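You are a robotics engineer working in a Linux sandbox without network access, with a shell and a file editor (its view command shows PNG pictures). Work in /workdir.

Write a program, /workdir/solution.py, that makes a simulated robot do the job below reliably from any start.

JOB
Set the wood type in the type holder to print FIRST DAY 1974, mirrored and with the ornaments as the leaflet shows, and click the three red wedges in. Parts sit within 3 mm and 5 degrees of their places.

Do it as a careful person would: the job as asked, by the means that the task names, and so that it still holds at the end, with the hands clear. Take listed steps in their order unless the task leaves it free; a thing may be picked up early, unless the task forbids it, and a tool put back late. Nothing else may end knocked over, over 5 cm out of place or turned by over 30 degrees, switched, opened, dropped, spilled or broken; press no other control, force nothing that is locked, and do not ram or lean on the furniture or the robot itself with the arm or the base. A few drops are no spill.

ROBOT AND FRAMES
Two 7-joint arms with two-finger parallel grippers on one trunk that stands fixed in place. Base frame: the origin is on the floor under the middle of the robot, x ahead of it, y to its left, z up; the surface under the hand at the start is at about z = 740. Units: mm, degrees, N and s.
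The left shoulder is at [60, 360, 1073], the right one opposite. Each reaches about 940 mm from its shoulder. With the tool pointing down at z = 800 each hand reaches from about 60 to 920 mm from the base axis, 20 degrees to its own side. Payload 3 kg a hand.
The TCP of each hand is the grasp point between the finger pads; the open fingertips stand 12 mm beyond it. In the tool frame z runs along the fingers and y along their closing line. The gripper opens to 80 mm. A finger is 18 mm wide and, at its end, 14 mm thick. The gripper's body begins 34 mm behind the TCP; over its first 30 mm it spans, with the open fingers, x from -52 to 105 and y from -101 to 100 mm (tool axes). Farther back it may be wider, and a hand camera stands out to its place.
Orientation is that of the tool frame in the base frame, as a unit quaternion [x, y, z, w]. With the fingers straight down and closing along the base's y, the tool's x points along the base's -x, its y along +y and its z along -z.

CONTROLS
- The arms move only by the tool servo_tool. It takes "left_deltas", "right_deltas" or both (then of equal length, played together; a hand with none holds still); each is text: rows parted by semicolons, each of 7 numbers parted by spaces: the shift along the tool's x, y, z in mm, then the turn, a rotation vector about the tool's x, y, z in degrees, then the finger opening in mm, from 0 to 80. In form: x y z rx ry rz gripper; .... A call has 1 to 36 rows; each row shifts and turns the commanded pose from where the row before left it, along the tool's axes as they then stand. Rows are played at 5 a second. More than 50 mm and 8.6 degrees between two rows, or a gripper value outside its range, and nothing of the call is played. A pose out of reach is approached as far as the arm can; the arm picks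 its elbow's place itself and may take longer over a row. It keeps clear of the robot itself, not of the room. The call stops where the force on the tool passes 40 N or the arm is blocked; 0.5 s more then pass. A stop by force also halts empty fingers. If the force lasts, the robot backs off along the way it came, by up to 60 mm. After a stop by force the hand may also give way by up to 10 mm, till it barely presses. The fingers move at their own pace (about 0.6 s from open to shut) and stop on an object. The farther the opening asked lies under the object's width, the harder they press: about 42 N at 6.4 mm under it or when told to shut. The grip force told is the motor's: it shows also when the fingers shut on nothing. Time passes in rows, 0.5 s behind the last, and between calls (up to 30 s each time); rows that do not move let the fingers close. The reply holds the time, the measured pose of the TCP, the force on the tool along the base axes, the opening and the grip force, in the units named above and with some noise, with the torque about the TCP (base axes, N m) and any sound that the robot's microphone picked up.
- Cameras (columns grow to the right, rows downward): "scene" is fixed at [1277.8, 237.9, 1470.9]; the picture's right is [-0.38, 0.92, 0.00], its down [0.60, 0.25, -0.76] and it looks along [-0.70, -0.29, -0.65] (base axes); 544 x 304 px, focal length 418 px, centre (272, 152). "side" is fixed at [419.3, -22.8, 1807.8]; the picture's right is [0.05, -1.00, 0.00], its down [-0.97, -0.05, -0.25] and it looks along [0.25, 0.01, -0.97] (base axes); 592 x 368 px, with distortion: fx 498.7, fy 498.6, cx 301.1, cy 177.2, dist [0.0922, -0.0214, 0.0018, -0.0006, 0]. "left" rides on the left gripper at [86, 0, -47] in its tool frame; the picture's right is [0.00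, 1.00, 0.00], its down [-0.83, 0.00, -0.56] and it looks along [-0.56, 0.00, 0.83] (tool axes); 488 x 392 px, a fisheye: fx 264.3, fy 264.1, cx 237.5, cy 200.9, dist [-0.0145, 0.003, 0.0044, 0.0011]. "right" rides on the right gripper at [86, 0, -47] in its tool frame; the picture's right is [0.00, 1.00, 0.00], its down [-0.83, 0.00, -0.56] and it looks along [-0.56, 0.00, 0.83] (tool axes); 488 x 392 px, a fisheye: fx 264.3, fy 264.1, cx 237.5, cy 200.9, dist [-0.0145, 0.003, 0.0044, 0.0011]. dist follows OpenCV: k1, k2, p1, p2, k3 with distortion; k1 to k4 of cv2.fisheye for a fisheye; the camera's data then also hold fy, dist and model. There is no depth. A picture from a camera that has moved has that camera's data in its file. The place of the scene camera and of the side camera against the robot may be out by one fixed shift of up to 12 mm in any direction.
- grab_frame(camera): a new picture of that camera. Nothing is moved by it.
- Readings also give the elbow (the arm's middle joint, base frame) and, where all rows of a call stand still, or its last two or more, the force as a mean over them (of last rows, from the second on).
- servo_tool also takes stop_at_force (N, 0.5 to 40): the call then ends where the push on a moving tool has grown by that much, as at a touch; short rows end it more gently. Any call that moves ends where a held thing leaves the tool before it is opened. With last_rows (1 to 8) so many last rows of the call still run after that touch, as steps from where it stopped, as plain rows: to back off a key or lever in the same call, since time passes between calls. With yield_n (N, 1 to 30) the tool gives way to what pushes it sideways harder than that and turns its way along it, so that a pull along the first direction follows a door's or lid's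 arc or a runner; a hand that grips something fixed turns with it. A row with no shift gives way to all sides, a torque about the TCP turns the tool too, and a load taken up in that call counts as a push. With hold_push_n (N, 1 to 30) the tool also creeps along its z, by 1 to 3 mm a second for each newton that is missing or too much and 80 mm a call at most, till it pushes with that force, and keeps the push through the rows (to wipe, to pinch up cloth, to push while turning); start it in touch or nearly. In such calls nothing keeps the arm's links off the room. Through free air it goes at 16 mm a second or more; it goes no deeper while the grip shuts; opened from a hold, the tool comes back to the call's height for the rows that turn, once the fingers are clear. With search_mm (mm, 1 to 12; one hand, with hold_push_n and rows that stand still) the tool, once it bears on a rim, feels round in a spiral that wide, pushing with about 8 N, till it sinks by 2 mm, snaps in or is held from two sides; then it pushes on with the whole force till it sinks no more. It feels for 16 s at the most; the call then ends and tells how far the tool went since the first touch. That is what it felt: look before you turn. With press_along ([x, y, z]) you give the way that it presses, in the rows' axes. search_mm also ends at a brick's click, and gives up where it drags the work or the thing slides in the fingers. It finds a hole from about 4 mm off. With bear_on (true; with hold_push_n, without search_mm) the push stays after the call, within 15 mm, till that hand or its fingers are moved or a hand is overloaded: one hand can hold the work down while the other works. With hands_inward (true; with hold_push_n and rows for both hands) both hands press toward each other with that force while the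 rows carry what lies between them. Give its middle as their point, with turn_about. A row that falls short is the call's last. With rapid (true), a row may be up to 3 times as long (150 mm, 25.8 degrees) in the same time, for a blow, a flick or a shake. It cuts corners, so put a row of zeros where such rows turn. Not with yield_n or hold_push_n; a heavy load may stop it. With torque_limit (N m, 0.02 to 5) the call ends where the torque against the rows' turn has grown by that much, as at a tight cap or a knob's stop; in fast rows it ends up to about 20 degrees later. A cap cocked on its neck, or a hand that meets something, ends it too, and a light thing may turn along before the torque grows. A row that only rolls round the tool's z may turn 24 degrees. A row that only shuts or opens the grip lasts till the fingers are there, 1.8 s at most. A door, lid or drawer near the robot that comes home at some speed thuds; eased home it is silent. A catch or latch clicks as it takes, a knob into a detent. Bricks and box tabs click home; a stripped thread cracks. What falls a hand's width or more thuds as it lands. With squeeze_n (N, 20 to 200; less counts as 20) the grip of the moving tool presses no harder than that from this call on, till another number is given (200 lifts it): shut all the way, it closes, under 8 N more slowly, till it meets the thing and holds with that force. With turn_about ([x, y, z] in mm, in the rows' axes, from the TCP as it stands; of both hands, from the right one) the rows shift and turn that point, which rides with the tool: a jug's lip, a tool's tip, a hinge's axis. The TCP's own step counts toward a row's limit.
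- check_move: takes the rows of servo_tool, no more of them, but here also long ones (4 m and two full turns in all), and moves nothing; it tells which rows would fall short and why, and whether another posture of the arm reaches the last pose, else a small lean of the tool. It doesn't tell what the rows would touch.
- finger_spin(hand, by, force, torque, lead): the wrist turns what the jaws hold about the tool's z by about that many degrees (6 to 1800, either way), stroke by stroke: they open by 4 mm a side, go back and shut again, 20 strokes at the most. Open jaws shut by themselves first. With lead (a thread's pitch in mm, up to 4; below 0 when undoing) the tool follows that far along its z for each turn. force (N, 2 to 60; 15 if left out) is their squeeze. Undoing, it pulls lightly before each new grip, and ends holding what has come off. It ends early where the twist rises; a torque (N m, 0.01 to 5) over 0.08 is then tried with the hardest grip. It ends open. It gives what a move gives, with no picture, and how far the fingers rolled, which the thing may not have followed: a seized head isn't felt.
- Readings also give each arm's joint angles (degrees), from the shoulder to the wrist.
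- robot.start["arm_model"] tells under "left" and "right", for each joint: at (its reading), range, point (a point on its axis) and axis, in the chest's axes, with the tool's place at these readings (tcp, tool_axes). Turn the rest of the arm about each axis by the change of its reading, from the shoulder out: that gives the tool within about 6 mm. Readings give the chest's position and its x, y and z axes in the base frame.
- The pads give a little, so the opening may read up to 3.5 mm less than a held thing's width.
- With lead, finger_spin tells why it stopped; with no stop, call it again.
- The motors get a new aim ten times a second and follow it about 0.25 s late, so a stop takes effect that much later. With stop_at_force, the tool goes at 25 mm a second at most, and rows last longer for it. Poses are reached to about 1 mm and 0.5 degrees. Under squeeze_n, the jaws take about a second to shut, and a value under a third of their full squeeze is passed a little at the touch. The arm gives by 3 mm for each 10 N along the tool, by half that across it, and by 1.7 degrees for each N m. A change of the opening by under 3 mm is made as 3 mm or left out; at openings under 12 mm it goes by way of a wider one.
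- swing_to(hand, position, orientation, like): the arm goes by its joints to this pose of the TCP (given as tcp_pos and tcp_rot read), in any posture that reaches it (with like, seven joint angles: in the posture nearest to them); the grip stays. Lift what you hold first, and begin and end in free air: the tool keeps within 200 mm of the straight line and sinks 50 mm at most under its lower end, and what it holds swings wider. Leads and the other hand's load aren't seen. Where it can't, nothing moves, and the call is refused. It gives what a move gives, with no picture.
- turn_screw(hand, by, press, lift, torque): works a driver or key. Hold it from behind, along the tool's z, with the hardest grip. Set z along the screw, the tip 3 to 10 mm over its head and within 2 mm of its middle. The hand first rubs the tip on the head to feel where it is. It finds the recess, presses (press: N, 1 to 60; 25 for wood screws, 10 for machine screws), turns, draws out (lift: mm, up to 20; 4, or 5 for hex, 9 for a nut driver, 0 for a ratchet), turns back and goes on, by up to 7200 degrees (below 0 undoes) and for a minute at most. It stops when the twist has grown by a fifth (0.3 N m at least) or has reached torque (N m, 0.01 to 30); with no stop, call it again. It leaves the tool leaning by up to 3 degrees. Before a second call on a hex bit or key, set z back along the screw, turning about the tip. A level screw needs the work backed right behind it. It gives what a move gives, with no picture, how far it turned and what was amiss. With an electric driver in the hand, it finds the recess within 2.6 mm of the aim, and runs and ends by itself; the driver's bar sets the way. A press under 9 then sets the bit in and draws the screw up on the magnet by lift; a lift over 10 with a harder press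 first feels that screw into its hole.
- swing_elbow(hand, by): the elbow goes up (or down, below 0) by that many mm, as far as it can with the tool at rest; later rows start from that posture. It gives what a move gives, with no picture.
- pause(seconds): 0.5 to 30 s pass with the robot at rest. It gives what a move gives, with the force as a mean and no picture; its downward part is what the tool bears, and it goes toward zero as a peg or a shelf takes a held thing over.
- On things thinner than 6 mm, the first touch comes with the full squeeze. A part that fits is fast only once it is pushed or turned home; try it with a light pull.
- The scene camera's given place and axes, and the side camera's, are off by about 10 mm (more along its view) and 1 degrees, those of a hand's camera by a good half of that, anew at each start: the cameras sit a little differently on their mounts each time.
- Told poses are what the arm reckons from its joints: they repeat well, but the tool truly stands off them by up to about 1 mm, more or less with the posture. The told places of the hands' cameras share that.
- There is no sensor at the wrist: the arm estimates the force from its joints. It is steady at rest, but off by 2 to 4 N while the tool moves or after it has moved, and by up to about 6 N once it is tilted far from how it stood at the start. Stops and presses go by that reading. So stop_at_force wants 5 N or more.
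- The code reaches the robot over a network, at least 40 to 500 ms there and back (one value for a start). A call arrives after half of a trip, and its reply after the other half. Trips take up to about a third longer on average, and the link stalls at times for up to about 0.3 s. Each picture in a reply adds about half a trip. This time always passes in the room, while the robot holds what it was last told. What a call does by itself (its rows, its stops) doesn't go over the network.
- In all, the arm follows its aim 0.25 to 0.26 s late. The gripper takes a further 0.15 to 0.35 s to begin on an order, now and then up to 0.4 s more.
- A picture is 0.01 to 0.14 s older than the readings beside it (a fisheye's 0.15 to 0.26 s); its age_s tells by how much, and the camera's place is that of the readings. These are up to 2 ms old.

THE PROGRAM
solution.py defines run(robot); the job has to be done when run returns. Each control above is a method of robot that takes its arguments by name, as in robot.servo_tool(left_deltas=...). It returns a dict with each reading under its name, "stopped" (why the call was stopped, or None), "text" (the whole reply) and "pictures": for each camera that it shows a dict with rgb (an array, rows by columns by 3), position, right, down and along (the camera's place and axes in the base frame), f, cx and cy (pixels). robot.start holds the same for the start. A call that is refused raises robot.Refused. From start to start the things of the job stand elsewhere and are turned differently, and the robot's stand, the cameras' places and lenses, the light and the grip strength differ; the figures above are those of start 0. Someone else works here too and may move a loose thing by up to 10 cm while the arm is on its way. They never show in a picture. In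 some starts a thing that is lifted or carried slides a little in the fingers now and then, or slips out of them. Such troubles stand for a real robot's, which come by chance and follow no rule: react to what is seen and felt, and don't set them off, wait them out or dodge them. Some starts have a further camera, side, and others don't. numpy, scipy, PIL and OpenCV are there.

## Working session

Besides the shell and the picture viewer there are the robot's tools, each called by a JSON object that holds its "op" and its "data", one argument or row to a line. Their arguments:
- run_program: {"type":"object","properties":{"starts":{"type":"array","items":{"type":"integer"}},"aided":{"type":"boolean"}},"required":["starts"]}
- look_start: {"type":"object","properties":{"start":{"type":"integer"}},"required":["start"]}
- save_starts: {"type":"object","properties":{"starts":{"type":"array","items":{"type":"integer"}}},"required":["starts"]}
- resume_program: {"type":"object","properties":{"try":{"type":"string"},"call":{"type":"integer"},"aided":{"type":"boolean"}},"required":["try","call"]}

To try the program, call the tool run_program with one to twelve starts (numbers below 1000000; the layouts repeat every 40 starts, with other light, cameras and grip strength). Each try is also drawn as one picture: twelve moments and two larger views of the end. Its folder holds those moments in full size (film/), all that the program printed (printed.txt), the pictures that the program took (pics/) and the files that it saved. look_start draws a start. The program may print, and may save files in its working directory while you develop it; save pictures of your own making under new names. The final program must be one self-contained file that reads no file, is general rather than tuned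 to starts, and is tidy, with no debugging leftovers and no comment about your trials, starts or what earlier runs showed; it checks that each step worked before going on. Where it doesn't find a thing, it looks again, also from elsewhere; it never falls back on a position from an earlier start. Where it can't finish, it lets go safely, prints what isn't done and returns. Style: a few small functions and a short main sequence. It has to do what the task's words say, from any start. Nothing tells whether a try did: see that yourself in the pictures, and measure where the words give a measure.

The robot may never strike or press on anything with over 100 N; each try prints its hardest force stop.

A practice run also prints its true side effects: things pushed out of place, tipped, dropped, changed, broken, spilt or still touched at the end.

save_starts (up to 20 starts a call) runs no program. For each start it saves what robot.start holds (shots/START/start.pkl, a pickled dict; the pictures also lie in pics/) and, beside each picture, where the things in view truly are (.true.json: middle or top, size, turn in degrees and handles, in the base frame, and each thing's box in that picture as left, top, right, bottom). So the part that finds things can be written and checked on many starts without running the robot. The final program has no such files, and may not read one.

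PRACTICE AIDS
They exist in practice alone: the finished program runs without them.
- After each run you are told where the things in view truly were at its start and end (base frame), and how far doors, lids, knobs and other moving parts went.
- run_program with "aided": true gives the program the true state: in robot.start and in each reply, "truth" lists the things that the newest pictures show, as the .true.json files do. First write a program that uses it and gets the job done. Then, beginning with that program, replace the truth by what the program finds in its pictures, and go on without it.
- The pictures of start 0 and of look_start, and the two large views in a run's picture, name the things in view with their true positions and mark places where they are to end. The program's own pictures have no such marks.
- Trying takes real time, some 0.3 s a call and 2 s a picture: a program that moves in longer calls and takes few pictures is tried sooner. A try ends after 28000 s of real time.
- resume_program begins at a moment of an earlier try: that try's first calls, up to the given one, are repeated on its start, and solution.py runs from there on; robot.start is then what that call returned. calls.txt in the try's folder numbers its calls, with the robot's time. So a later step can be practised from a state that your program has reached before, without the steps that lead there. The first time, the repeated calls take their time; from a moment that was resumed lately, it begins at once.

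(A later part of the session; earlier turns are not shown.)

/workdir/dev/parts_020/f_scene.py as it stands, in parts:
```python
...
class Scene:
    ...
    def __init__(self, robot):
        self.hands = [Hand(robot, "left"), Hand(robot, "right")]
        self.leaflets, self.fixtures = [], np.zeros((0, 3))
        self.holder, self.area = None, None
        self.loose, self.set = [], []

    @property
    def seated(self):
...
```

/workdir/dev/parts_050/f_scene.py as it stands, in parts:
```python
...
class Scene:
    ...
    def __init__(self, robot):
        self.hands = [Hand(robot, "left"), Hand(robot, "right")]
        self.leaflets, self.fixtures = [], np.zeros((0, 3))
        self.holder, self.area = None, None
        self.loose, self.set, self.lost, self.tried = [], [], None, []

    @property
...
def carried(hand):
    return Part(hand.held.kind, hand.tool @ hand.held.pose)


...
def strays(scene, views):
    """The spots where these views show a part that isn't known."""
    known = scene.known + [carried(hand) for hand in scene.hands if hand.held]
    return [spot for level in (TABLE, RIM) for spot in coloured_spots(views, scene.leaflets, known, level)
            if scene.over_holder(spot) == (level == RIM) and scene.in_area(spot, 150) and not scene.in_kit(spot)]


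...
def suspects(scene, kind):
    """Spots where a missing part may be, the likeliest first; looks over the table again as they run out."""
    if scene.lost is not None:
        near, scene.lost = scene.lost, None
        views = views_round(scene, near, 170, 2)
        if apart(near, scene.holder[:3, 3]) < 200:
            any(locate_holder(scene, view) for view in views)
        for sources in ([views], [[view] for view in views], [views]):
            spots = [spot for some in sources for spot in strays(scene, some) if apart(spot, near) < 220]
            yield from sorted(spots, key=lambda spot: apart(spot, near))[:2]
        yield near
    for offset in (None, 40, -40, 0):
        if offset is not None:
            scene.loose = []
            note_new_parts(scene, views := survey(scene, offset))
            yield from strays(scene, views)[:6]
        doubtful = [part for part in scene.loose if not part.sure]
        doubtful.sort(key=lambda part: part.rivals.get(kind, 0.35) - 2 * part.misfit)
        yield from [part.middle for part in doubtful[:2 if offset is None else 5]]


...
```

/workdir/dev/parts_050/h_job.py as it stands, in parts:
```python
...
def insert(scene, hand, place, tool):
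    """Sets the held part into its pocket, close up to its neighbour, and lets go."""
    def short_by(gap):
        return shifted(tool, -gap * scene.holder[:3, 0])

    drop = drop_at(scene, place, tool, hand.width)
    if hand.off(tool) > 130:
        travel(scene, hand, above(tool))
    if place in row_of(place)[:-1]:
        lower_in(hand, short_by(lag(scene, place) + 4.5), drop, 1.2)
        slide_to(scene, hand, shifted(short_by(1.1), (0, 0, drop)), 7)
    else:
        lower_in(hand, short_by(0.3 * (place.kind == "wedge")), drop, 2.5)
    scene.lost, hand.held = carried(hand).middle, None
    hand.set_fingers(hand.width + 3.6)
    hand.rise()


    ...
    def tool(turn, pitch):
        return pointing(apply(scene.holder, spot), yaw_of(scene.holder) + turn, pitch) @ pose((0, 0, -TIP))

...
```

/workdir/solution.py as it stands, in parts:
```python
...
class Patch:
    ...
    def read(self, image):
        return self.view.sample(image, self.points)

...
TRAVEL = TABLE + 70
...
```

```bash
cd /workdir/dev; cat parts/d_parts.py parts/e_hand.py
```

```text
# ---------------------------------------------------------------- finding the parts


def slant(view, points):
    """How many degrees from straight down the view looks at the points."""
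    return np.degrees(np.arccos(unit(view.eye - points)[..., 2]))


def coloured_spots(views, leaflets, known=(), level=TABLE):
    """Places on a level where all views that can tell show a small wooden or red thing that isn't known."""
    points = grid(np.arange(250, 1050, 2), np.arange(-600, 750, 2), level + 13)
    least = np.full(points.shape[:2], np.inf, np.float32)
    disc = cv2.getStructuringElement(cv2.MORPH_ELLIPSE, (37, 37))
    for view in views:
        valid = (view.sample(view.clear, points) > 0.9) & (slant(view, points) < 62) & ~screened(view, points, leaflets)
        colour = view.sample(np.maximum(view.wood, view.red), points)
        colour -= 2 * cv2.morphologyEx(cv2.GaussianBlur(colour, (0, 0), 2), cv2.MORPH_OPEN, disc)
        colour *= valid * view.sample(uncovered(view, known), points)
        light = cv2.GaussianBlur(view.sample(view.grey, points), (0, 0), 15)
        share = cv2.GaussianBlur(colour, (0, 0), 3) / (light + 20)
        least = np.where(cv2.erode(np.uint8(valid), np.ones((7, 7))) > 0, np.minimum(least, share), least)
    least[np.isinf(least)] = 0
    peaks = (least == cv2.dilate(least, np.ones((15, 15)))) & (least > 0.05)
    return points[peaks][np.argsort(-least[peaks])]


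class Search:
    """Looks in one view for a part of one kind that rests on a level, round a point."""

    def __init__(self, view, kind, point, level, others):
        slack = 0.75 * radius_of(kind)
        self.kind, self.point, self.patch = kind, point, Patch(view, point, radius_of(kind) + slack)
        hiding = [other for other in others if other.middle[2] + 5 > level]
        self.colour = self.patch.read(view.colour_of(kind) * uncovered(view, hiding, 0))
        self.cut = round(slack * self.patch.scale)

    def match(self, at):
        """How well the part matches at best if it may shift from this pose, and the ray onto which the point shifts."""
        patch, cut = self.patch, self.cut
        score, row, column = best_match(self.colour, patch.draw(self.kind, at).sum(axis=0)[cut:-cut, cut:-cut])
        return score, unit(unit(self.point - patch.eye) + patch.points[row, column] - patch.points[cut, cut])


def likely_parts(view, spot, others, kinds, level, fallen):
    """Parts of these kinds round the spot that look like what the view shows there, the likeliest first."""
    tries, point = [], np.r_[spot[:2], level + BODY / 2]
    for kind in kinds:
        search = Search(view, kind, point, level, others)
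        yaws = range(0, 180 if kind in SAME_BOTH_WAYS and not fallen else 360, 15)
        for rest, yaw in product(rests(kind)[:None if fallen else 1], yaws):
            at = upright(*spot[:2], level, yaw) @ rest
            score, ray = search.match(at)
            there = view.eye + ray * (point[2] - view.eye[2]) / ray[2]
            tries.append(Part(kind, shifted(at, there - point), -score, seated=TABLE + 5 < level < RIM - 5))
    return sorted(tries, key=lambda part: part.misfit)


def recognise(views, spot, others, level=TABLE, fallen=None):
    """The standing part that fits best at a spot, with the misfits of the kinds that come close.

    If fallen names a kind, it is the best fitting part of that kind instead, however it rests. A wedge has no
    face to tell that it stands, so the other rests are tried where it fits less than very well.
    """
    near = grid(spot[0] + np.arange(-6, 7, 3), spot[1] + np.arange(-6, 7, 3), level + BODY / 2)
    red = views[0].sample(views[0].red, near).mean() > views[0].sample(views[0].wood, near).mean()
    kinds, chosen = [fallen] if fallen else [kind for kind in KINDS if (kind == "wedge") == red], []
    for view in views[:None if fallen else 1]:
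        wanted = len(chosen) + (4 if fallen else 5)
        for part in likely_parts(view, spot, others, kinds, level, fallen):
            if len(chosen) < wanted and not any(alike(part, other, 40) for other in chosen):
                chosen.append(part)
    fits = sorted((fit_part(views, part, others) for part in chosen), key=lambda part: part.misfit)
    fits[0].rivals = {part.kind: part.misfit for part in fits[::-1]}
    if red and not fallen and fits[0].misfit > 0.1:
        return best_part([fits[0], recognise(views, spot, others, level, "wedge")])
    return fits[0]


def crossing(searches, at):
    """How badly a part that is turned like this matches in all the searches, and its pose where their rays cross."""
    scores, rays = zip(*(search.match(at) for search in searches))
    across = [np.eye(3) - np.outer(ray, ray) for ray in rays]
    pull = sum(matrix @ (search.patch.eye - search.point) for matrix, search in zip(across, searches))
    return -sum(scores), shifted(at, np.linalg.solve(sum(across) + 0.01 * np.eye(3), pull))


def leaning(views, part, others):
    """The part as it fits the views best if it may lean any way."""
    starts = [part.pose]
    if 0.12 < part.misfit < 0.5:
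        searches = [Search(view, part.kind, part.middle, part.level, others) for view in views]
        turns = Rotation.random(1200, random_state=0).as_rotvec(degrees=True)
        tries = [crossing(searches, nudged(part.pose, np.r_[0, 0, 0, turn])) for turn in turns]
        starts += [at for _, at in sorted(tries, key=lambda found: found[0])[:12]]
    best = best_part(fit_part(views, Part(part.kind, at, seated=part.seated), others, FREE, 3) for at in starts)
    return best if best.misfit < 0.75 * part.misfit else part


def alike(part, other, degrees):
    """Whether two parts are of one kind and turned alike."""
    turns = [angle_between(other.pose, at) for at in same_looking(part.kind, part.pose)]
    return part.kind == other.kind and min(turns) < degrees


def same_looking(kind, at):
    return [at, at @ upright(0, 0, 0, 180)] if kind in SAME_BOTH_WAYS else [at]


def best_views(views, spot, leaflets, number=2):
    """The views that show a spot largest."""
    square = np.add(spot, rectangle(0, 0, 24, 24))
    good = [view for view in views if view.shows(square) and not screened(view, (square + spot) / 2, leaflets).any()]
    return sorted(good, key=lambda view: np.linalg.norm(view.eye - spot) ** 2 / (view.eye[2] - spot[2]))[:number]


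# ---------------------------------------------------------------- the hands

DOWN = pose(turn=(0, 180, 0))
TIP = 12.0
TRAVEL = TABLE + 70
SQUEEZE = 25


class Setback(Exception):
    """A step has not worked, and has to be planned anew."""


class GiveUp(Exception):
    """The job can't be finished."""


def pointing(position, heading=0.0, pitch=0.0, roll=0.0):
    """A tool pose with the fingers down, or pitched forward and rolled leftward, and the camera behind them."""
    return upright(*position, heading) @ pose(turn=(roll, 0, 0)) @ pose(turn=(0, -pitch, 0)) @ DOWN


def at_height(tool, z):
    return shifted(tool, (0, 0, z - tool[2, 3]))


def above(tool):
    """The pose drawn back along the fingers to the height at which the hand travels."""
    return tool @ pose((0, 0, min(TRAVEL - tool[2, 3], 80) / min(tool[2, 2], -0.5))) if tool[2, 3] < TRAVEL else tool


def hand_boxes(opening):
    """Middles and half sizes of the boxes that fingers, body, camera and wrist fill, in the tool's frame."""
    tips, knuckles = opening / 2 + 14, opening / 2 + 27
    boxes = [((-9, -tips, -10), (9, tips, TIP)), ((-11, -knuckles, -34), (11, knuckles, -8)),
             ((-24, -101, -70), (24, 101, -34)), ((-33, -101, -140), (33, 101, -64)),
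             ((0, -22, -100), (105, 22, -33)), ((-52, -20, -100), (0, 20, -46)), ((-55, -55, -330), (55, 55, -100))]
    low, high = np.array(boxes, float).transpose(1, 0, 2)
    return (low + high) / 2, (high - low) / 2


def lowest(tool, opening):
    """The height of the hand's lowest corner."""
    middles, halves = hand_boxes(opening)
    return float((apply(tool, middles)[:, 2] - halves @ np.abs(tool[2, :3])).min())


def clearance(tool, opening, obstacles):
    """How far the hand is from the table and from the nearest obstacle point; below 0 where they overlap."""
    middles, halves = hand_boxes(opening)
    points = (obstacles - tool[:3, 3]) @ tool[:3, :3]
    points = points[(np.abs(points[:, :2]) < 125).all(axis=1)]
    gaps = np.abs(points[:, None] - middles) - halves
    distances = np.linalg.norm(np.maximum(gaps, 0), axis=2) + np.minimum(gaps.max(axis=2), 0)
    return min(distances.min(initial=100), lowest(tool, opening) - TABLE)


class Hand:
    """One arm with its gripper and its camera."""

    def __init__(self, robot, name):
        self.robot, self.name, self.reading = robot, name, robot.start
        self.side = 1 if name == "left" else -1
        self.shoulder = np.array([60, 360 * self.side, 1073])
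        self.park = pointing((350, 500 * self.side, 980))
        self.opening, self.held, self.misses, self.clicks = 80.0, None, 0, 0
        self.mount = self.balance = None

    @property
    def tool(self):
        tool = pose(self.reading[f"{self.name}_tcp_pos"])
        tool[:3, :3] = Rotation.from_quat(self.reading[f"{self.name}_tcp_rot"]).as_matrix()
        return tool

    @property
    def width(self):
        return self.reading[f"{self.name}_grip_width"]

    def look(self):
        picture = self.robot.grab_frame(camera=self.name)["pictures"][self.name]
        LOG.view(view := View(picture, self, self.tool, self.width)); return view  # DEBUG
        return View(picture, self, self.tool, self.width)

    def wrist_middle(self, tool):
        """The heading that the tool has at this place with the wrist in the middle of its range."""
        return np.degrees(np.arctan2(*(tool[:3, 3] - self.shoulder)[1::-1])) - 45 * self.side

    def heading(self, tool):
        middle = self.wrist_middle(tool)
        return middle + wrapped(np.degrees(np.arctan2(-tool[0, 1], tool[1, 1])) - middle)

    def leeway(self, tool):
        """How much stretch or turn of the wrist is left at this pose; below 0 it is out of reach."""
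        along = tool[:3, 2]
        back = self.shoulder - (tool[:3, 3] - 207 * along)
        stretch = np.linalg.norm(back - 88 * unit(back - along * (back @ along)))
        return min(718 - stretch, 156 - abs(self.heading(tool) - self.wrist_middle(tool)), tool[1, 3] * self.side + 290)

    def raise_elbow(self):
        """Swings the elbow back up if it has drifted to the side, where it shortens the reach."""
        wrist, elbow = apply(self.tool, (0, 0, -207)), self.reading[f"{self.name}_elbow"]
        if abs(unit(np.cross(wrist - self.shoulder, elbow - self.shoulder))[2]) > 0.55:
            with suppress(self.robot.Refused):
                self.reading = self.robot.swing_elbow(hand=self.name, by=250)
                LOG.say("elbow", elbow, self.reading[f"{self.name}_elbow"])  # DEBUG

    @property
    def twisted(self):
        """Whether the shoulder has wound round toward the end of its range."""
        return abs(self.reading[f"{self.name}_joint angles"][0]) > 100

    def untwist(self):
        """Brings the arm back to a posture like its first one, with the tool where it is."""
        position, orientation = (self.reading[f"{self.name}_tcp_{what}"] for what in ("pos", "rot"))
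        with suppress(self.robot.Refused):
            self.reading = self.robot.swing_to(hand=self.name, position=position, orientation=orientation,
                                               like=self.robot.start[f"{self.name}_joint angles"])
        LOG.say("UNTWIST", self.reading[f"{self.name}_joint angles"])  # DEBUG

    def line(self, start, end, step=45.0):
        """Poses from start to end, a row apart, that turn the way the wrist can."""
        first, last = (np.r_[at[:3, 3], self.heading(at), turn_of(upright(0, 0, 0, -self.heading(at)) @ at @ DOWN)]
                       for at in (start, end))
        count = int(max(np.linalg.norm((last - first)[:3]) / step, np.linalg.norm((last - first)[3:]) / 8)) + 1
        return [upright(*at[:4]) @ pose(turn=at[4:]) @ DOWN for at in np.linspace(first, last, count + 1)[1:]]

    def rows(self, poses):
        steps = [inverse(a) @ b for a, b in zip(poses, poses[1:])]
        return [" ".join(f"{value:.3f}" for value in (*step[:3, 3], *turn_of(step), self.opening)) for step in steps]

    def can_follow(self, poses):
        rows = self.rows([self.tool, *poses[::-1][::len(poses) // 36 + 1][::-1]])
        try:
            verdict = self.robot.check_move(**{f"{self.name}_deltas": "; ".join(rows)})["text"]
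            LOG.say("check", len(rows), verdict) if "short" in verdict else None  # DEBUG
            return "short" not in verdict
        except self.robot.Refused:
            return False

    def play(self, poses, rest=1, **options):
        """Moves through the poses; gives why it was stopped, or None."""
        rows = self.rows([self.tool, *poses] + [poses[-1]] * rest)
        for first in range(0, len(rows), 36):
            deltas = {f"{self.name}_deltas": "; ".join(rows[first:first + 36])}
            try:
                self.reading = self.robot.servo_tool(**deltas, squeeze_n=SQUEEZE, **options)
            except self.robot.Refused as refusal:
                raise Setback(f"a move was refused: {refusal}") from refusal
            LOG.move(self, poses[-1], options)  # DEBUG
            self.clicks += "snap" in self.reading["text"] or "click" in self.reading["text"]
            if self.held and self.width < 5:
                raise Setback(f"the {self.held.kind} has slipped out of the fingers")
            if self.reading["stopped"]:
                return self.reading["stopped"]
        return None

    def move(self, target, step=45.0, **options):
        return self.play(self.line(self.tool, target, step), **options)

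    def shift(self, vector, step=45.0, **options):
        return self.move(shifted(self.tool, vector), step, **options)

    def off(self, target):
        """How far the tool is from a pose, with a degree counted as half a mm."""
        miss = inverse(target) @ self.tool
        return max(np.linalg.norm(miss[:3, 3]), np.linalg.norm(turn_of(miss)) / 2)

    def settle(self, target, across=0.4, along=0.7):
        """Comes to the target again and again from one side, which cancels the joints' sticking."""
        for _ in range(6):
            miss = np.abs(apply(inverse(target), self.tool[:3, 3]))
            if miss[1] < across and max(miss[0], miss[2]) < along:
                return
            aside = shifted(target, (3, 3, 3))
            self.play([*self.line(self.tool, aside), aside, target], rest=2)

    def lower(self, z, step, force):
        """Goes straight down to this height; tells whether it got there without touching anything."""
        return not self.move(at_height(self.tool, z), step, stop_at_force=force)

    def rise(self):
        self.move(at_height(self.tool, TRAVEL), step=15, rest=0)

    def grips(self):
        """Whether something is still between the fingers once they have had time to shut."""
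        self.reading = self.robot.pause(seconds=1)
        return self.width > 5

    def set_fingers(self, opening):
        self.opening = min(opening, 80.0)
        self.play([self.tool], rest=2)
```

```bash
cd /workdir/dev; cat ed.py; python - <<'EOF'
import re
def sub(path, old, new):
    s = open(path).read()
    assert s.count(old) == 1, (path, old, s.count(old))
    open(path, 'w').write(s.replace(old, new))
sub('parts/f_scene.py', """        self.loose, self.set, self.lost, self.tried = [], [], None, []
""", """        self.loose, self.set = [], []
        self.lost, self.slips, self.tried = None, [], []
""")
sub('parts/f_scene.py', """            yield from strays(scene, views)[:6]
""", """            yield from strays(scene, views)[:6] + scene.slips[-2:]
""")
sub('parts/h_job.py', """            scene.lost, hand.held = carried(hand).middle, None
        if hand.tool[2, 3] < TRAVEL - 4:""", """            scene.lost, hand.held = carried(hand).middle, None
            scene.slips.append(scene.lost)
        if hand.tool[2, 3] < TRAVEL - 4:""")
EOF
sh final.sh; python unused.py; cp -r parts parts_051; cp /workdir/solution.py final_051.py; python -c "
import ast;ast.parse(open('/workdir/solution.py').read());print('ok')"
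```

```text
def sub(f,a,b,n=1):
    p='/workdir/dev/parts/'+f; s=open(p).read(); assert a in s,(f,a); open(p,'w').write(s.replace(a,b) if n==0 else s.replace(a,b,n))
def between(f,a,b,new):
    p='/workdir/dev/parts/'+f; s=open(p).read(); i=s.index(a); j=s.index(b,i+1) if b else len(s); open(p,'w').write(s[:i]+new+s[j:])
1843 /workdir/solution.py
def run
undefined set()
longest [(27, 'fit_holder'), (21, 'rim_in_view'), (20, 'find_leaflet'), (19, 'suspects'), (19, 'recognise'), (19, 'look_round')]
ok
```

```bash
cd /workdir/dev; cat parts/b_view.py parts/c_find.py | grep -v 'DEBUG$'
```

```text
# ---------------------------------------------------------------- pictures


class View:
    """A picture of a hand camera, with the camera's true mount taken into account."""

    def __init__(self, picture, camera, tool, opening=80.0):
        self.picture, self.camera, self.tool, self.opening = picture, camera, tool, opening
        left, _, right = np.linalg.svd(np.array([picture[axis] for axis in ("right", "down", "along")], float).T)
        self.told = pose(tool[:3, 3])
        self.told[:3, :3] = left @ right
        if camera.mount is None:
            camera.mount = pose(apply(inverse(self.told), picture["position"]))
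        self.focal = np.array([picture["f"], picture.get("fy", picture["f"])])
        self.centre = np.array([picture["cx"], picture["cy"]])
        rgb = np.asarray(picture["rgb"], np.float32)
        if camera.balance is None:
            grey = np.median(rgb[20:200, 100:-100].reshape(-1, 3), axis=0)
            camera.balance = np.float32(grey.mean() / grey)
        glare = np.clip((rgb.min(axis=2, keepdims=True) - 215) / 30, 0, 1)
        red, green, blue = np.moveaxis(rgb * (camera.balance * (1 - glare) + glare), 2, 0)
        self.grey = (red + green + blue) / 3
        self.wood = np.maximum(np.minimum(red - blue, 3 * (green - blue)), 0)
        self.red = np.maximum(red - green - 1.2 * np.maximum(green - blue, 0), 0)

    @property
    def pose(self):
        return self.told @ self.camera.mount

    @property
    def eye(self):
        return self.pose[:3, 3]

    def bent(self, angle):
        return angle * np.polyval([*self.picture["dist"][::-1], 1], angle ** 2)

    def project(self, points):
        at = self.pose
        local = (np.asarray(points, float) - at[:3, 3]) @ at[:3, :3]
        radius = np.hypot(local[..., :1], local[..., 1:2]) + 1e-9
        return local[..., :2] * self.bent(np.arctan2(radius, local[..., 2:])) / radius * self.focal + self.centre

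    @cached_property
    def clear(self):
        """1 where the picture shows the room, 0 outside the lens and on the hand's own fingers."""
        mask = np.zeros(self.grey.shape, np.float32)
        cv2.circle(mask, np.int32(self.centre).tolist(), int(self.focal[0]), 1, -1)
        mask[[0, -1]] = mask[:, [0, -1]] = 0
        for side, (low, high) in product((1, -1), FINGER_OUTLINES):
            corners = np.array(list(product(*zip(low, high)))) + (0, self.opening / 2, 0)
            outline = self.project(apply(self.tool, corners * (1, side, 1)))
            cv2.fillConvexPoly(mask, cv2.convexHull(np.int32(outline)), 0)
        return mask

    def sample(self, image, points):
        """The image's values where these points (rows by columns by 3) appear."""
        return cv2.remap(image, np.float32(self.project(points)), None, cv2.INTER_LINEAR)

    def shows(self, points):
        return bool(self.sample(self.clear, np.reshape(points, (1, -1, 3))).min() > 0.5)

    def colour_of(self, kind):
        return self.red if kind == "wedge" else self.wood


FINGER_OUTLINES = [((-10, -1, -10), (10, 15, 13)), ((-12, 7, -40), (12, 28, -8)), ((-33, -40, -60), (33, 80, -33))]


class Patch:
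    """A small undistorted cut-out of a view round a point, onto which parts can be drawn for comparison."""

    FINE = 3

    def __init__(self, view, point, radius):
        self.view, self.eye = view, view.eye
        along = unit(point - self.eye)
        right = unit(np.cross(view.pose[:3, 1], along))
        axes = np.array([right, np.cross(along, right), along])
        self.scale = min(view.focal[0] / np.linalg.norm(point - self.eye), 48 / radius)
        focal = self.scale * np.linalg.norm(point - self.eye)
        self.size = 2 * int(radius * self.scale + 3)
        steps = (np.arange(self.size) - (self.size - 1) / 2) / focal
        self.points = self.eye + along + steps[None, :, None] * axes[0] + steps[:, None, None] * axes[1]
        middle = (self.size * self.FINE - 1) / 2
        lens = np.array([[focal * self.FINE, 0, middle], [0, focal * self.FINE, middle], [0, 0, 1]])
        self.matrix = lens @ np.c_[axes, -axes @ self.eye]

    def read(self, image):
        return self.view.sample(image, self.points)

    def canvas(self):
        return np.zeros((self.size * self.FINE,) * 2, np.uint8)

    def outline(self, points):
        image = points @ self.matrix[:, :3].T + self.matrix[:, 3]
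        return np.int32(np.clip(image[:, :2] / np.maximum(image[:, 2:], 1), -4000, 4000) * 16)

    def shrunk(self, canvas):
        small = cv2.resize(canvas, (self.size,) * 2, interpolation=cv2.INTER_AREA)
        return cv2.GaussianBlur(np.float32(small) / 255, (5, 5), 0.7)

    def silhouette(self, points):
        return self.shrunk(cv2.fillConvexPoly(self.canvas(), cv2.convexHull(self.outline(points)), 255, shift=4)) > 0.3

    def draw(self, kind, at):
        """How much of each pixel every face of the part covers with its own colour."""
        corners, faces = solid(kind)
        corners = apply(at, corners)
        normals = np.cross(corners[faces[:, 1]] - corners[faces[:, 0]], corners[faces[:, 2]] - corners[faces[:, 1]])
        facing = faces[np.einsum("ij,ij->i", normals, self.eye - corners[faces[:, 0]]) > 0]
        outline, labels = self.outline(corners), self.canvas()
        for number, face in enumerate(facing):
            cv2.fillConvexPoly(labels, outline[face], number + 1, shift=4)
        if kind != "wedge" and apply(inverse(at), self.eye)[2] > BODY:
            bitmap, to_part = glyph(kind)
            for z in (BODY, (BODY + FACE) / 2, FACE):
                warp = self.matrix @ at @ np.array([[1, 0, 0], [0, 1, 0], [0, 0, z], [0, 0, 1]]) @ to_part
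                labels[cv2.warpPerspective(bitmap, warp, labels.shape, flags=cv2.INTER_NEAREST) > 0] = 0
        return np.array([self.shrunk(cv2.compare(labels, n + 1, cv2.CMP_EQ)) for n in range(max(len(facing), 1))])


class Sighting:
    """The pixels of one view that tell about one part: its own and those close round it, but no other part's."""

    def __init__(self, view, part, others=(), margin=4.0):
        self.patch = patch = Patch(view, part.middle, radius_of(part.kind) + margin)
        self.colour = patch.read(view.colour_of(part.kind))
        corners = part.corners
        if part.seated:
            corners[:, 2] = np.maximum(corners[:, 2], RIM + 1)
        own = np.uint8(patch.silhouette(corners))
        depth = cv2.distanceTransform(own, cv2.DIST_L2, 3) - cv2.distanceTransform(1 - own, cv2.DIST_L2, 3)
        self.used = (depth > -margin * patch.scale - 1) & (patch.read(view.clear) > 0.9)
        self.used &= (own > 0) | ~patch.silhouette(part.corners)
        distance = np.linalg.norm(part.middle - patch.eye)
        for other in others:
            if unit(other.middle - patch.eye) @ unit(part.middle - patch.eye) > np.cos(75 / distance):
                covered = cv2.dilate(np.uint8(patch.silhouette(other.corners)), np.ones((5, 5))) > 0
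                behind = np.linalg.norm(other.middle - patch.eye) > distance
                self.used &= ~(covered & (depth < 2)) if behind else ~covered
        self.seen = float(self.used[depth > 0].mean()) if own.any() else 0.0
        saturation = (self.colour / (patch.read(view.grey) + 10))[self.used]
        self.blank = not self.used.any() or self.colour[self.used].std() < 4 or np.percentile(saturation, 90) < 0.15

    def errors(self, kind, at):
        """What the drawn part leaves unexplained in the picture, with free shading and sharpness."""
        faces = self.patch.draw(kind, at)
        whole, colour = faces.sum(axis=0), self.colour[self.used]
        rows, columns = np.indices(whole.shape) / self.patch.size - 0.5
        blur = cv2.GaussianBlur(whole, (0, 0), 1.2) - whole
        terms = np.vstack([[np.ones_like(whole), whole, blur, whole * rows, whole * columns], faces])[:, self.used]
        gains = np.linalg.solve(terms @ terms.T + np.diag([1e-3, 1e-3, 0.3, 1, 1] + [3.0] * len(faces)), terms @ colour)
        return (colour - gains @ terms * (gains[1] > 0) + self.blank * 5) / (2 * colour.std() + 1)


FREE = np.diag([1, 1, 1, 4, 4, 4.0])
ON_LEVEL = FREE[[0, 1, 5]]
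GOOD_FIT = 0.23


def nudged(at, step):
    """A part's pose after a small shift and turn about its middle, both along the base's axes."""
    middle = apply(at, (0, 0, BODY / 2))
    return pose(middle + step[:3], step[3:]) @ pose(-middle) @ at


def best_part(fits):
    return min(fits, key=lambda part: part.misfit)


def errors_of(sightings, kind, at):
    return np.concatenate([sighting.errors(kind, at) for sighting in sightings])


def best_of(sightings, kind, poses):
    """The misfit and the pose of the one among the poses that matches the sightings best."""
    fits = [(float(np.sqrt(np.mean(errors_of(sightings, kind, at) ** 2))), at) for at in poses]
    return min(fits, key=lambda fit: fit[0])


def refined(sightings, kind, at, freedoms, probe):
    """The misfit and the pose after one Gauss-Newton step along the freedoms."""
    def errors(step):
        return errors_of(sightings, kind, nudged(at, step))

    now = errors(np.zeros(6))
    slopes = np.array([errors(step) - errors(-step) for step in freedoms * probe]) / (2 * probe)
    weighted = slopes / np.hypot(1, now / 0.25)
    step = -np.linalg.solve(weighted @ slopes.T + 0.3 * np.eye(len(freedoms)), weighted @ now)
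    return best_of(sightings, kind, [nudged(at, np.clip(k * step, -3, 3) @ freedoms) for k in (0.5, 1, 2)])


def fit_part(views, part, others=(), freedoms=ON_LEVEL, stages=2):
    """The part moved along the given freedoms to where its drawing matches the views best."""
    at, misfit, others = part.pose, 9.0, [other for other in others if other is not part]
    for stage in range(stages):
        sightings = [Sighting(view, Part(part.kind, at, seated=part.seated), others) for view in views]
        sightings = [sighting for sighting in sightings if sighting.seen > 0.3]
        if all(sighting.blank for sighting in sightings):
            return Part(part.kind, at, 9.0, part.seated)
        probe = (0.5 if stage else 1.0) / min(sighting.patch.scale for sighting in sightings)
        for _ in range(3):
            misfit, at = refined(sightings, part.kind, at, freedoms, probe)
    return Part(part.kind, at, misfit, part.seated)


# ---------------------------------------------------------------- finding the leaflets and the holder


def sheet_pose(x, y, yaw):
    """A leaflet's frame: y along its foot, z up the sheet, x out of its back."""
    return upright(x, y, TABLE, yaw) @ pose(turn=(0, LEAN, 0)) @ pose((0, 0, 6))


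def screened(view, points, leaflets):
    """Which of the points lie behind a leaflet in this view, or right on it."""
    hidden = np.zeros(points.shape[:-1], bool)
    for leaflet in leaflets:
        eye, ends = (apply(inverse(leaflet), at) + (8, 0, 0) for at in (view.eye, points))
        through = eye + (ends - eye) * (eye[0] / (eye[0] - ends[..., :1] + 1e-9))
        inside = (np.abs(through[..., 1]) < SHEET[0] / 2 + 4) & (np.abs(through[..., 2] - SHEET[1] / 2) < SHEET[1] / 2)
        hidden |= inside & (eye[0] * ends[..., 0] < 0)
    return hidden


def contrast(image, valid, reach):
    """The brightness against that of the surroundings, 0 where nothing is seen."""
    level, valid = np.log(np.float32(image) + 12), np.float32(valid)
    around = cv2.GaussianBlur(level * valid, (0, 0), reach) / (cv2.GaussianBlur(valid, (0, 0), reach) + 1e-6)
    return (level - around) * valid


def mosaic(views, points, reach, leaflets=()):
    """The contrast on a plane of points, from all views together."""
    total, count = 0.0, 0.3
    for view in views:
        valid = (view.sample(view.clear, points) > 0.9) & ~screened(view, points, leaflets)
        total, count = total + contrast(view.sample(view.grey, points), valid, reach), count + valid
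    return np.float32(total / count)


def best_match(image, template):
    """The highest correlation, and the row and column of the template's corner there."""
    scores = cv2.matchTemplate(image + grain(image.shape), template, cv2.TM_CCOEFF_NORMED)
    _, score, _, (column, row) = cv2.minMaxLoc(scores)
    return score, row, column


def grain(shape):
    """A fine chequer that keeps blank areas from matching anything."""
    return np.float32(np.indices(shape).sum(axis=0) % 2) * 0.1


def find_leaflet(views, pictures, xs=(650, 1100), ys=(-700, 900)):
    """The pose of the leaflet with these pictures that stands within the given bounds, or None."""
    across, up = np.arange(-SHEET[0] / 2, SHEET[0] / 2 + 1, 5), np.arange(0, SHEET[1] - 40, 5)
    drawn = np.full((len(across), len(up)), 180, np.uint8)
    for text, grey in zip(pictures, (50, 110)):
        quads = [np.int32((quad - (across[0], 0))[:, ::-1] * 16 / 5) for quad in numbers(text)]
        cv2.fillPoly(drawn, quads, grey, shift=4)
    template = contrast(cv2.GaussianBlur(drawn, (0, 0), 0.8), drawn > 0, 8)
    line, tries = np.arange(*ys, 5), []
    for x in np.arange(*xs, 10):
        score, row, _ = best_match(mosaic(views, apply(sheet_pose(x, 0, 0), grid(0, line, up)), 8), template)
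        tries.append((score, x, line[row] - across[0]))

    def mismatch(place):
        return -best_match(mosaic(views, apply(sheet_pose(*place), grid(0, across, up)), 8), template)[0]

    start = np.array([*max(tries)[1:], 0.0])
    steps = np.vstack([start, start + np.diag([6, 6, 2])])
    found = minimize(mismatch, start, method="Nelder-Mead", options=dict(initial_simplex=steps, xatol=0.3, fatol=1e-3))
    return sheet_pose(*found.x) if found.fun < -0.5 else None


def search_holder(views, leaflets, middle=(650, 100), reach=(400, 650), filling=()):
    """Rough poses of the holder with these parts in it, round the given middle: the best for each way round."""
    xs, ys = (np.arange(m - r, m + r, 3.0) for m, r in zip(middle, reach))
    image, tries = mosaic(views, grid(xs, ys, RIM), 7, leaflets), []
    shapes = [(rectangle(*OUTLINE), 80)] + [(rectangle(*pocket), 35) for pocket in POCKETS]
    shapes += [(part.corners[:4], 130) for part in filling]
    for yaw in range(0, 360, 6):
        drawn = np.full((73, 73), 130, np.uint8)
        for corners, grey in shapes:
            corners = apply(upright(108, 108, 0, yaw), corners)
            cv2.fillConvexPoly(drawn, np.int32(corners[:, 1::-1] * 16 / 3), grey, shift=4)
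        tries.append((*best_match(image, contrast(cv2.GaussianBlur(drawn, (0, 0), 0.8), drawn > 0, 7)), yaw))
    bests = [max(tries), max(other for other in tries if abs(wrapped(other[3] - max(tries)[3])) > 90)]
    return [upright(xs[row + 36], ys[column + 36], RIM, yaw) for score, row, column, yaw in bests if score > 0.35]


@lru_cache(None)
def rim_points():
    """Points on the holder's top edges, the way along each edge, the way onto the top, and which edge a pocket."""
    rows = []
    for number, box in enumerate([OUTLINE] + POCKETS):
        corners = rectangle(*box, EDGE)
        for start, end in zip(corners, np.roll(corners, -1, axis=0)):
            along, length = unit(end - start), np.linalg.norm(end - start)
            onto = np.cross(along, (0, 0, 1 if number else -1))
            places = np.linspace(4, length - 4, max(5, round(length / 5)))
            rows += [(start + along * place, along, onto, number > 0) for place in places]
    return [np.array(column) for column in zip(*rows)]


def uncovered(view, parts, margin=3):
    """1 where the view shows neither the hand nor one of the parts, nor is within so many pixels of them."""
    usable = view.clear.copy()
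    for part in parts:
        cv2.fillConvexPoly(usable, cv2.convexHull(np.int32(view.project(part.corners))), 0)
    return cv2.erode(usable, np.ones((2 * margin + 1,) * 2))


def rim_in_view(view, holder, reach, usable):
    """The rim points that can be seen, the pixels where their edges are, the edges' normals and their strengths."""
    points, along, onto, pocket = rim_points()
    pixels = view.project(apply(holder, points))
    tangents = unit(view.project(apply(holder, points + along / 10)) - pixels)
    normals = tangents[:, ::-1] * (1, -1)
    normals *= np.sign(np.sum(normals * (view.project(apply(holder, points + onto / 10)) - pixels), axis=1))[:, None]
    steps = np.arange(-reach - 2, reach + 2.01, 0.25)
    lines = np.float32(pixels[:, None] + steps[:, None] * normals[:, None])
    profiles = np.mean([cv2.remap(view.grey, lines + np.float32(k * tangents[:, None]), None, cv2.INTER_LINEAR)
                        for k in range(-2, 3)], axis=0)
    slopes = gaussian_filter1d((profiles / (profiles.max(axis=1, keepdims=True) + 5)) ** 1.6, 2.5, axis=1, order=1)
    slopes[~pocket] = np.abs(slopes[~pocket])
    peak = slopes[:, 7:-7].argmax(axis=1) + 7
    before, top, after = (slopes[np.arange(len(peak)), peak + k] for k in (-1, 0, 1))
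    offsets = steps[peak] + np.clip((before - after) / np.minimum(before - 2 * top + after, -1e-9) / 8, -0.25, 0.25)
    strength = np.clip(top / 0.03, 0, 1) * (np.abs(offsets) < reach)
    side = np.sum(unit(points - apply(inverse(holder), view.eye)) * onto, axis=1)
    edge_on = ~pocket & (side > 0) & (side < 0.15)
    seen = (cv2.remap(usable, np.float32(pixels[None]), None, cv2.INTER_LINEAR)[0] > 0.9) & ~edge_on
    return points[seen], (pixels + offsets[:, None] * normals)[seen], normals[seen], strength[seen], pocket[seen]


def fit_holder(view, guess, parts, trust, reaches=(10, 8, 6, 4, 3, 2, 2)):
    """The holder's pose as its edges show it in this view, and the share of its edges that fit it.

    The parts hide some of the edges; trust tells how firmly the holder is taken to lie on the table.
    """
    usable, holder, share = uncovered(view, parts), guess, 0.0
    for reach in reaches:
        points, pixels, normals, strength, pocket = rim_in_view(view, holder, reach, usable)
        if len(points) < 30:
            return guess, 0.0
        weights = strength * np.where(pocket, 1, 0.5)

        def distances(step):
            at = holder @ pose(step[:3], step[3:6])
            return np.sum((view.project(apply(at, points)) - pixels) * normals, axis=1) - step[6] * pocket

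        def errors(step):
            at, scale = holder @ pose(step[:3], step[3:6]), reach / 5
            misses = distances(step) * weights
            robust = np.sign(misses) * scale * np.sqrt(np.log1p((misses / scale) ** 2))
            level = np.r_[at[2, 3] - RIM, at[2, :2] * 400] * trust * (1 if reach < 5 else 10)
            return np.r_[robust, level, step[:6] / 100, step[6] * 2]

        step = least_squares(errors, np.zeros(7), max_nfev=12).x
        share = float(np.average((np.abs(distances(step)) < 0.9) & (strength > 0.3), weights=1 + 2 * pocket))
        holder = holder @ pose(step[:3], step[3:6])
    return holder, share


def solve_mount(camera, views, holders):
    """The mount under which the holder lies still on the table in all views, that holder, and each view's miss."""
    corners = rectangle(*OUTLINE)
    seen = [apply(inverse(view.pose) @ holder, corners) for view, holder in zip(views, holders)]

    def misses(values):
        mount = camera.mount @ pose(values[:3], values[3:6])
        wanted = apply(upright(*values[6:8], RIM, values[8]), corners)
        return np.array([apply(view.told @ mount, points) - wanted for view, points in zip(views, seen)])

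    def errors(values):
        return np.r_[misses(values).ravel(), values[:3] / 20, values[3:6]]

    found = least_squares(errors, np.r_[np.zeros(6), holders[-1][:2, 3], yaw_of(holders[-1])], loss="soft_l1").x
    mount = camera.mount @ pose(found[:3], found[3:6])
    return mount, upright(*found[6:8], RIM, found[8]), np.abs(misses(found)).max(axis=(1, 2))
```

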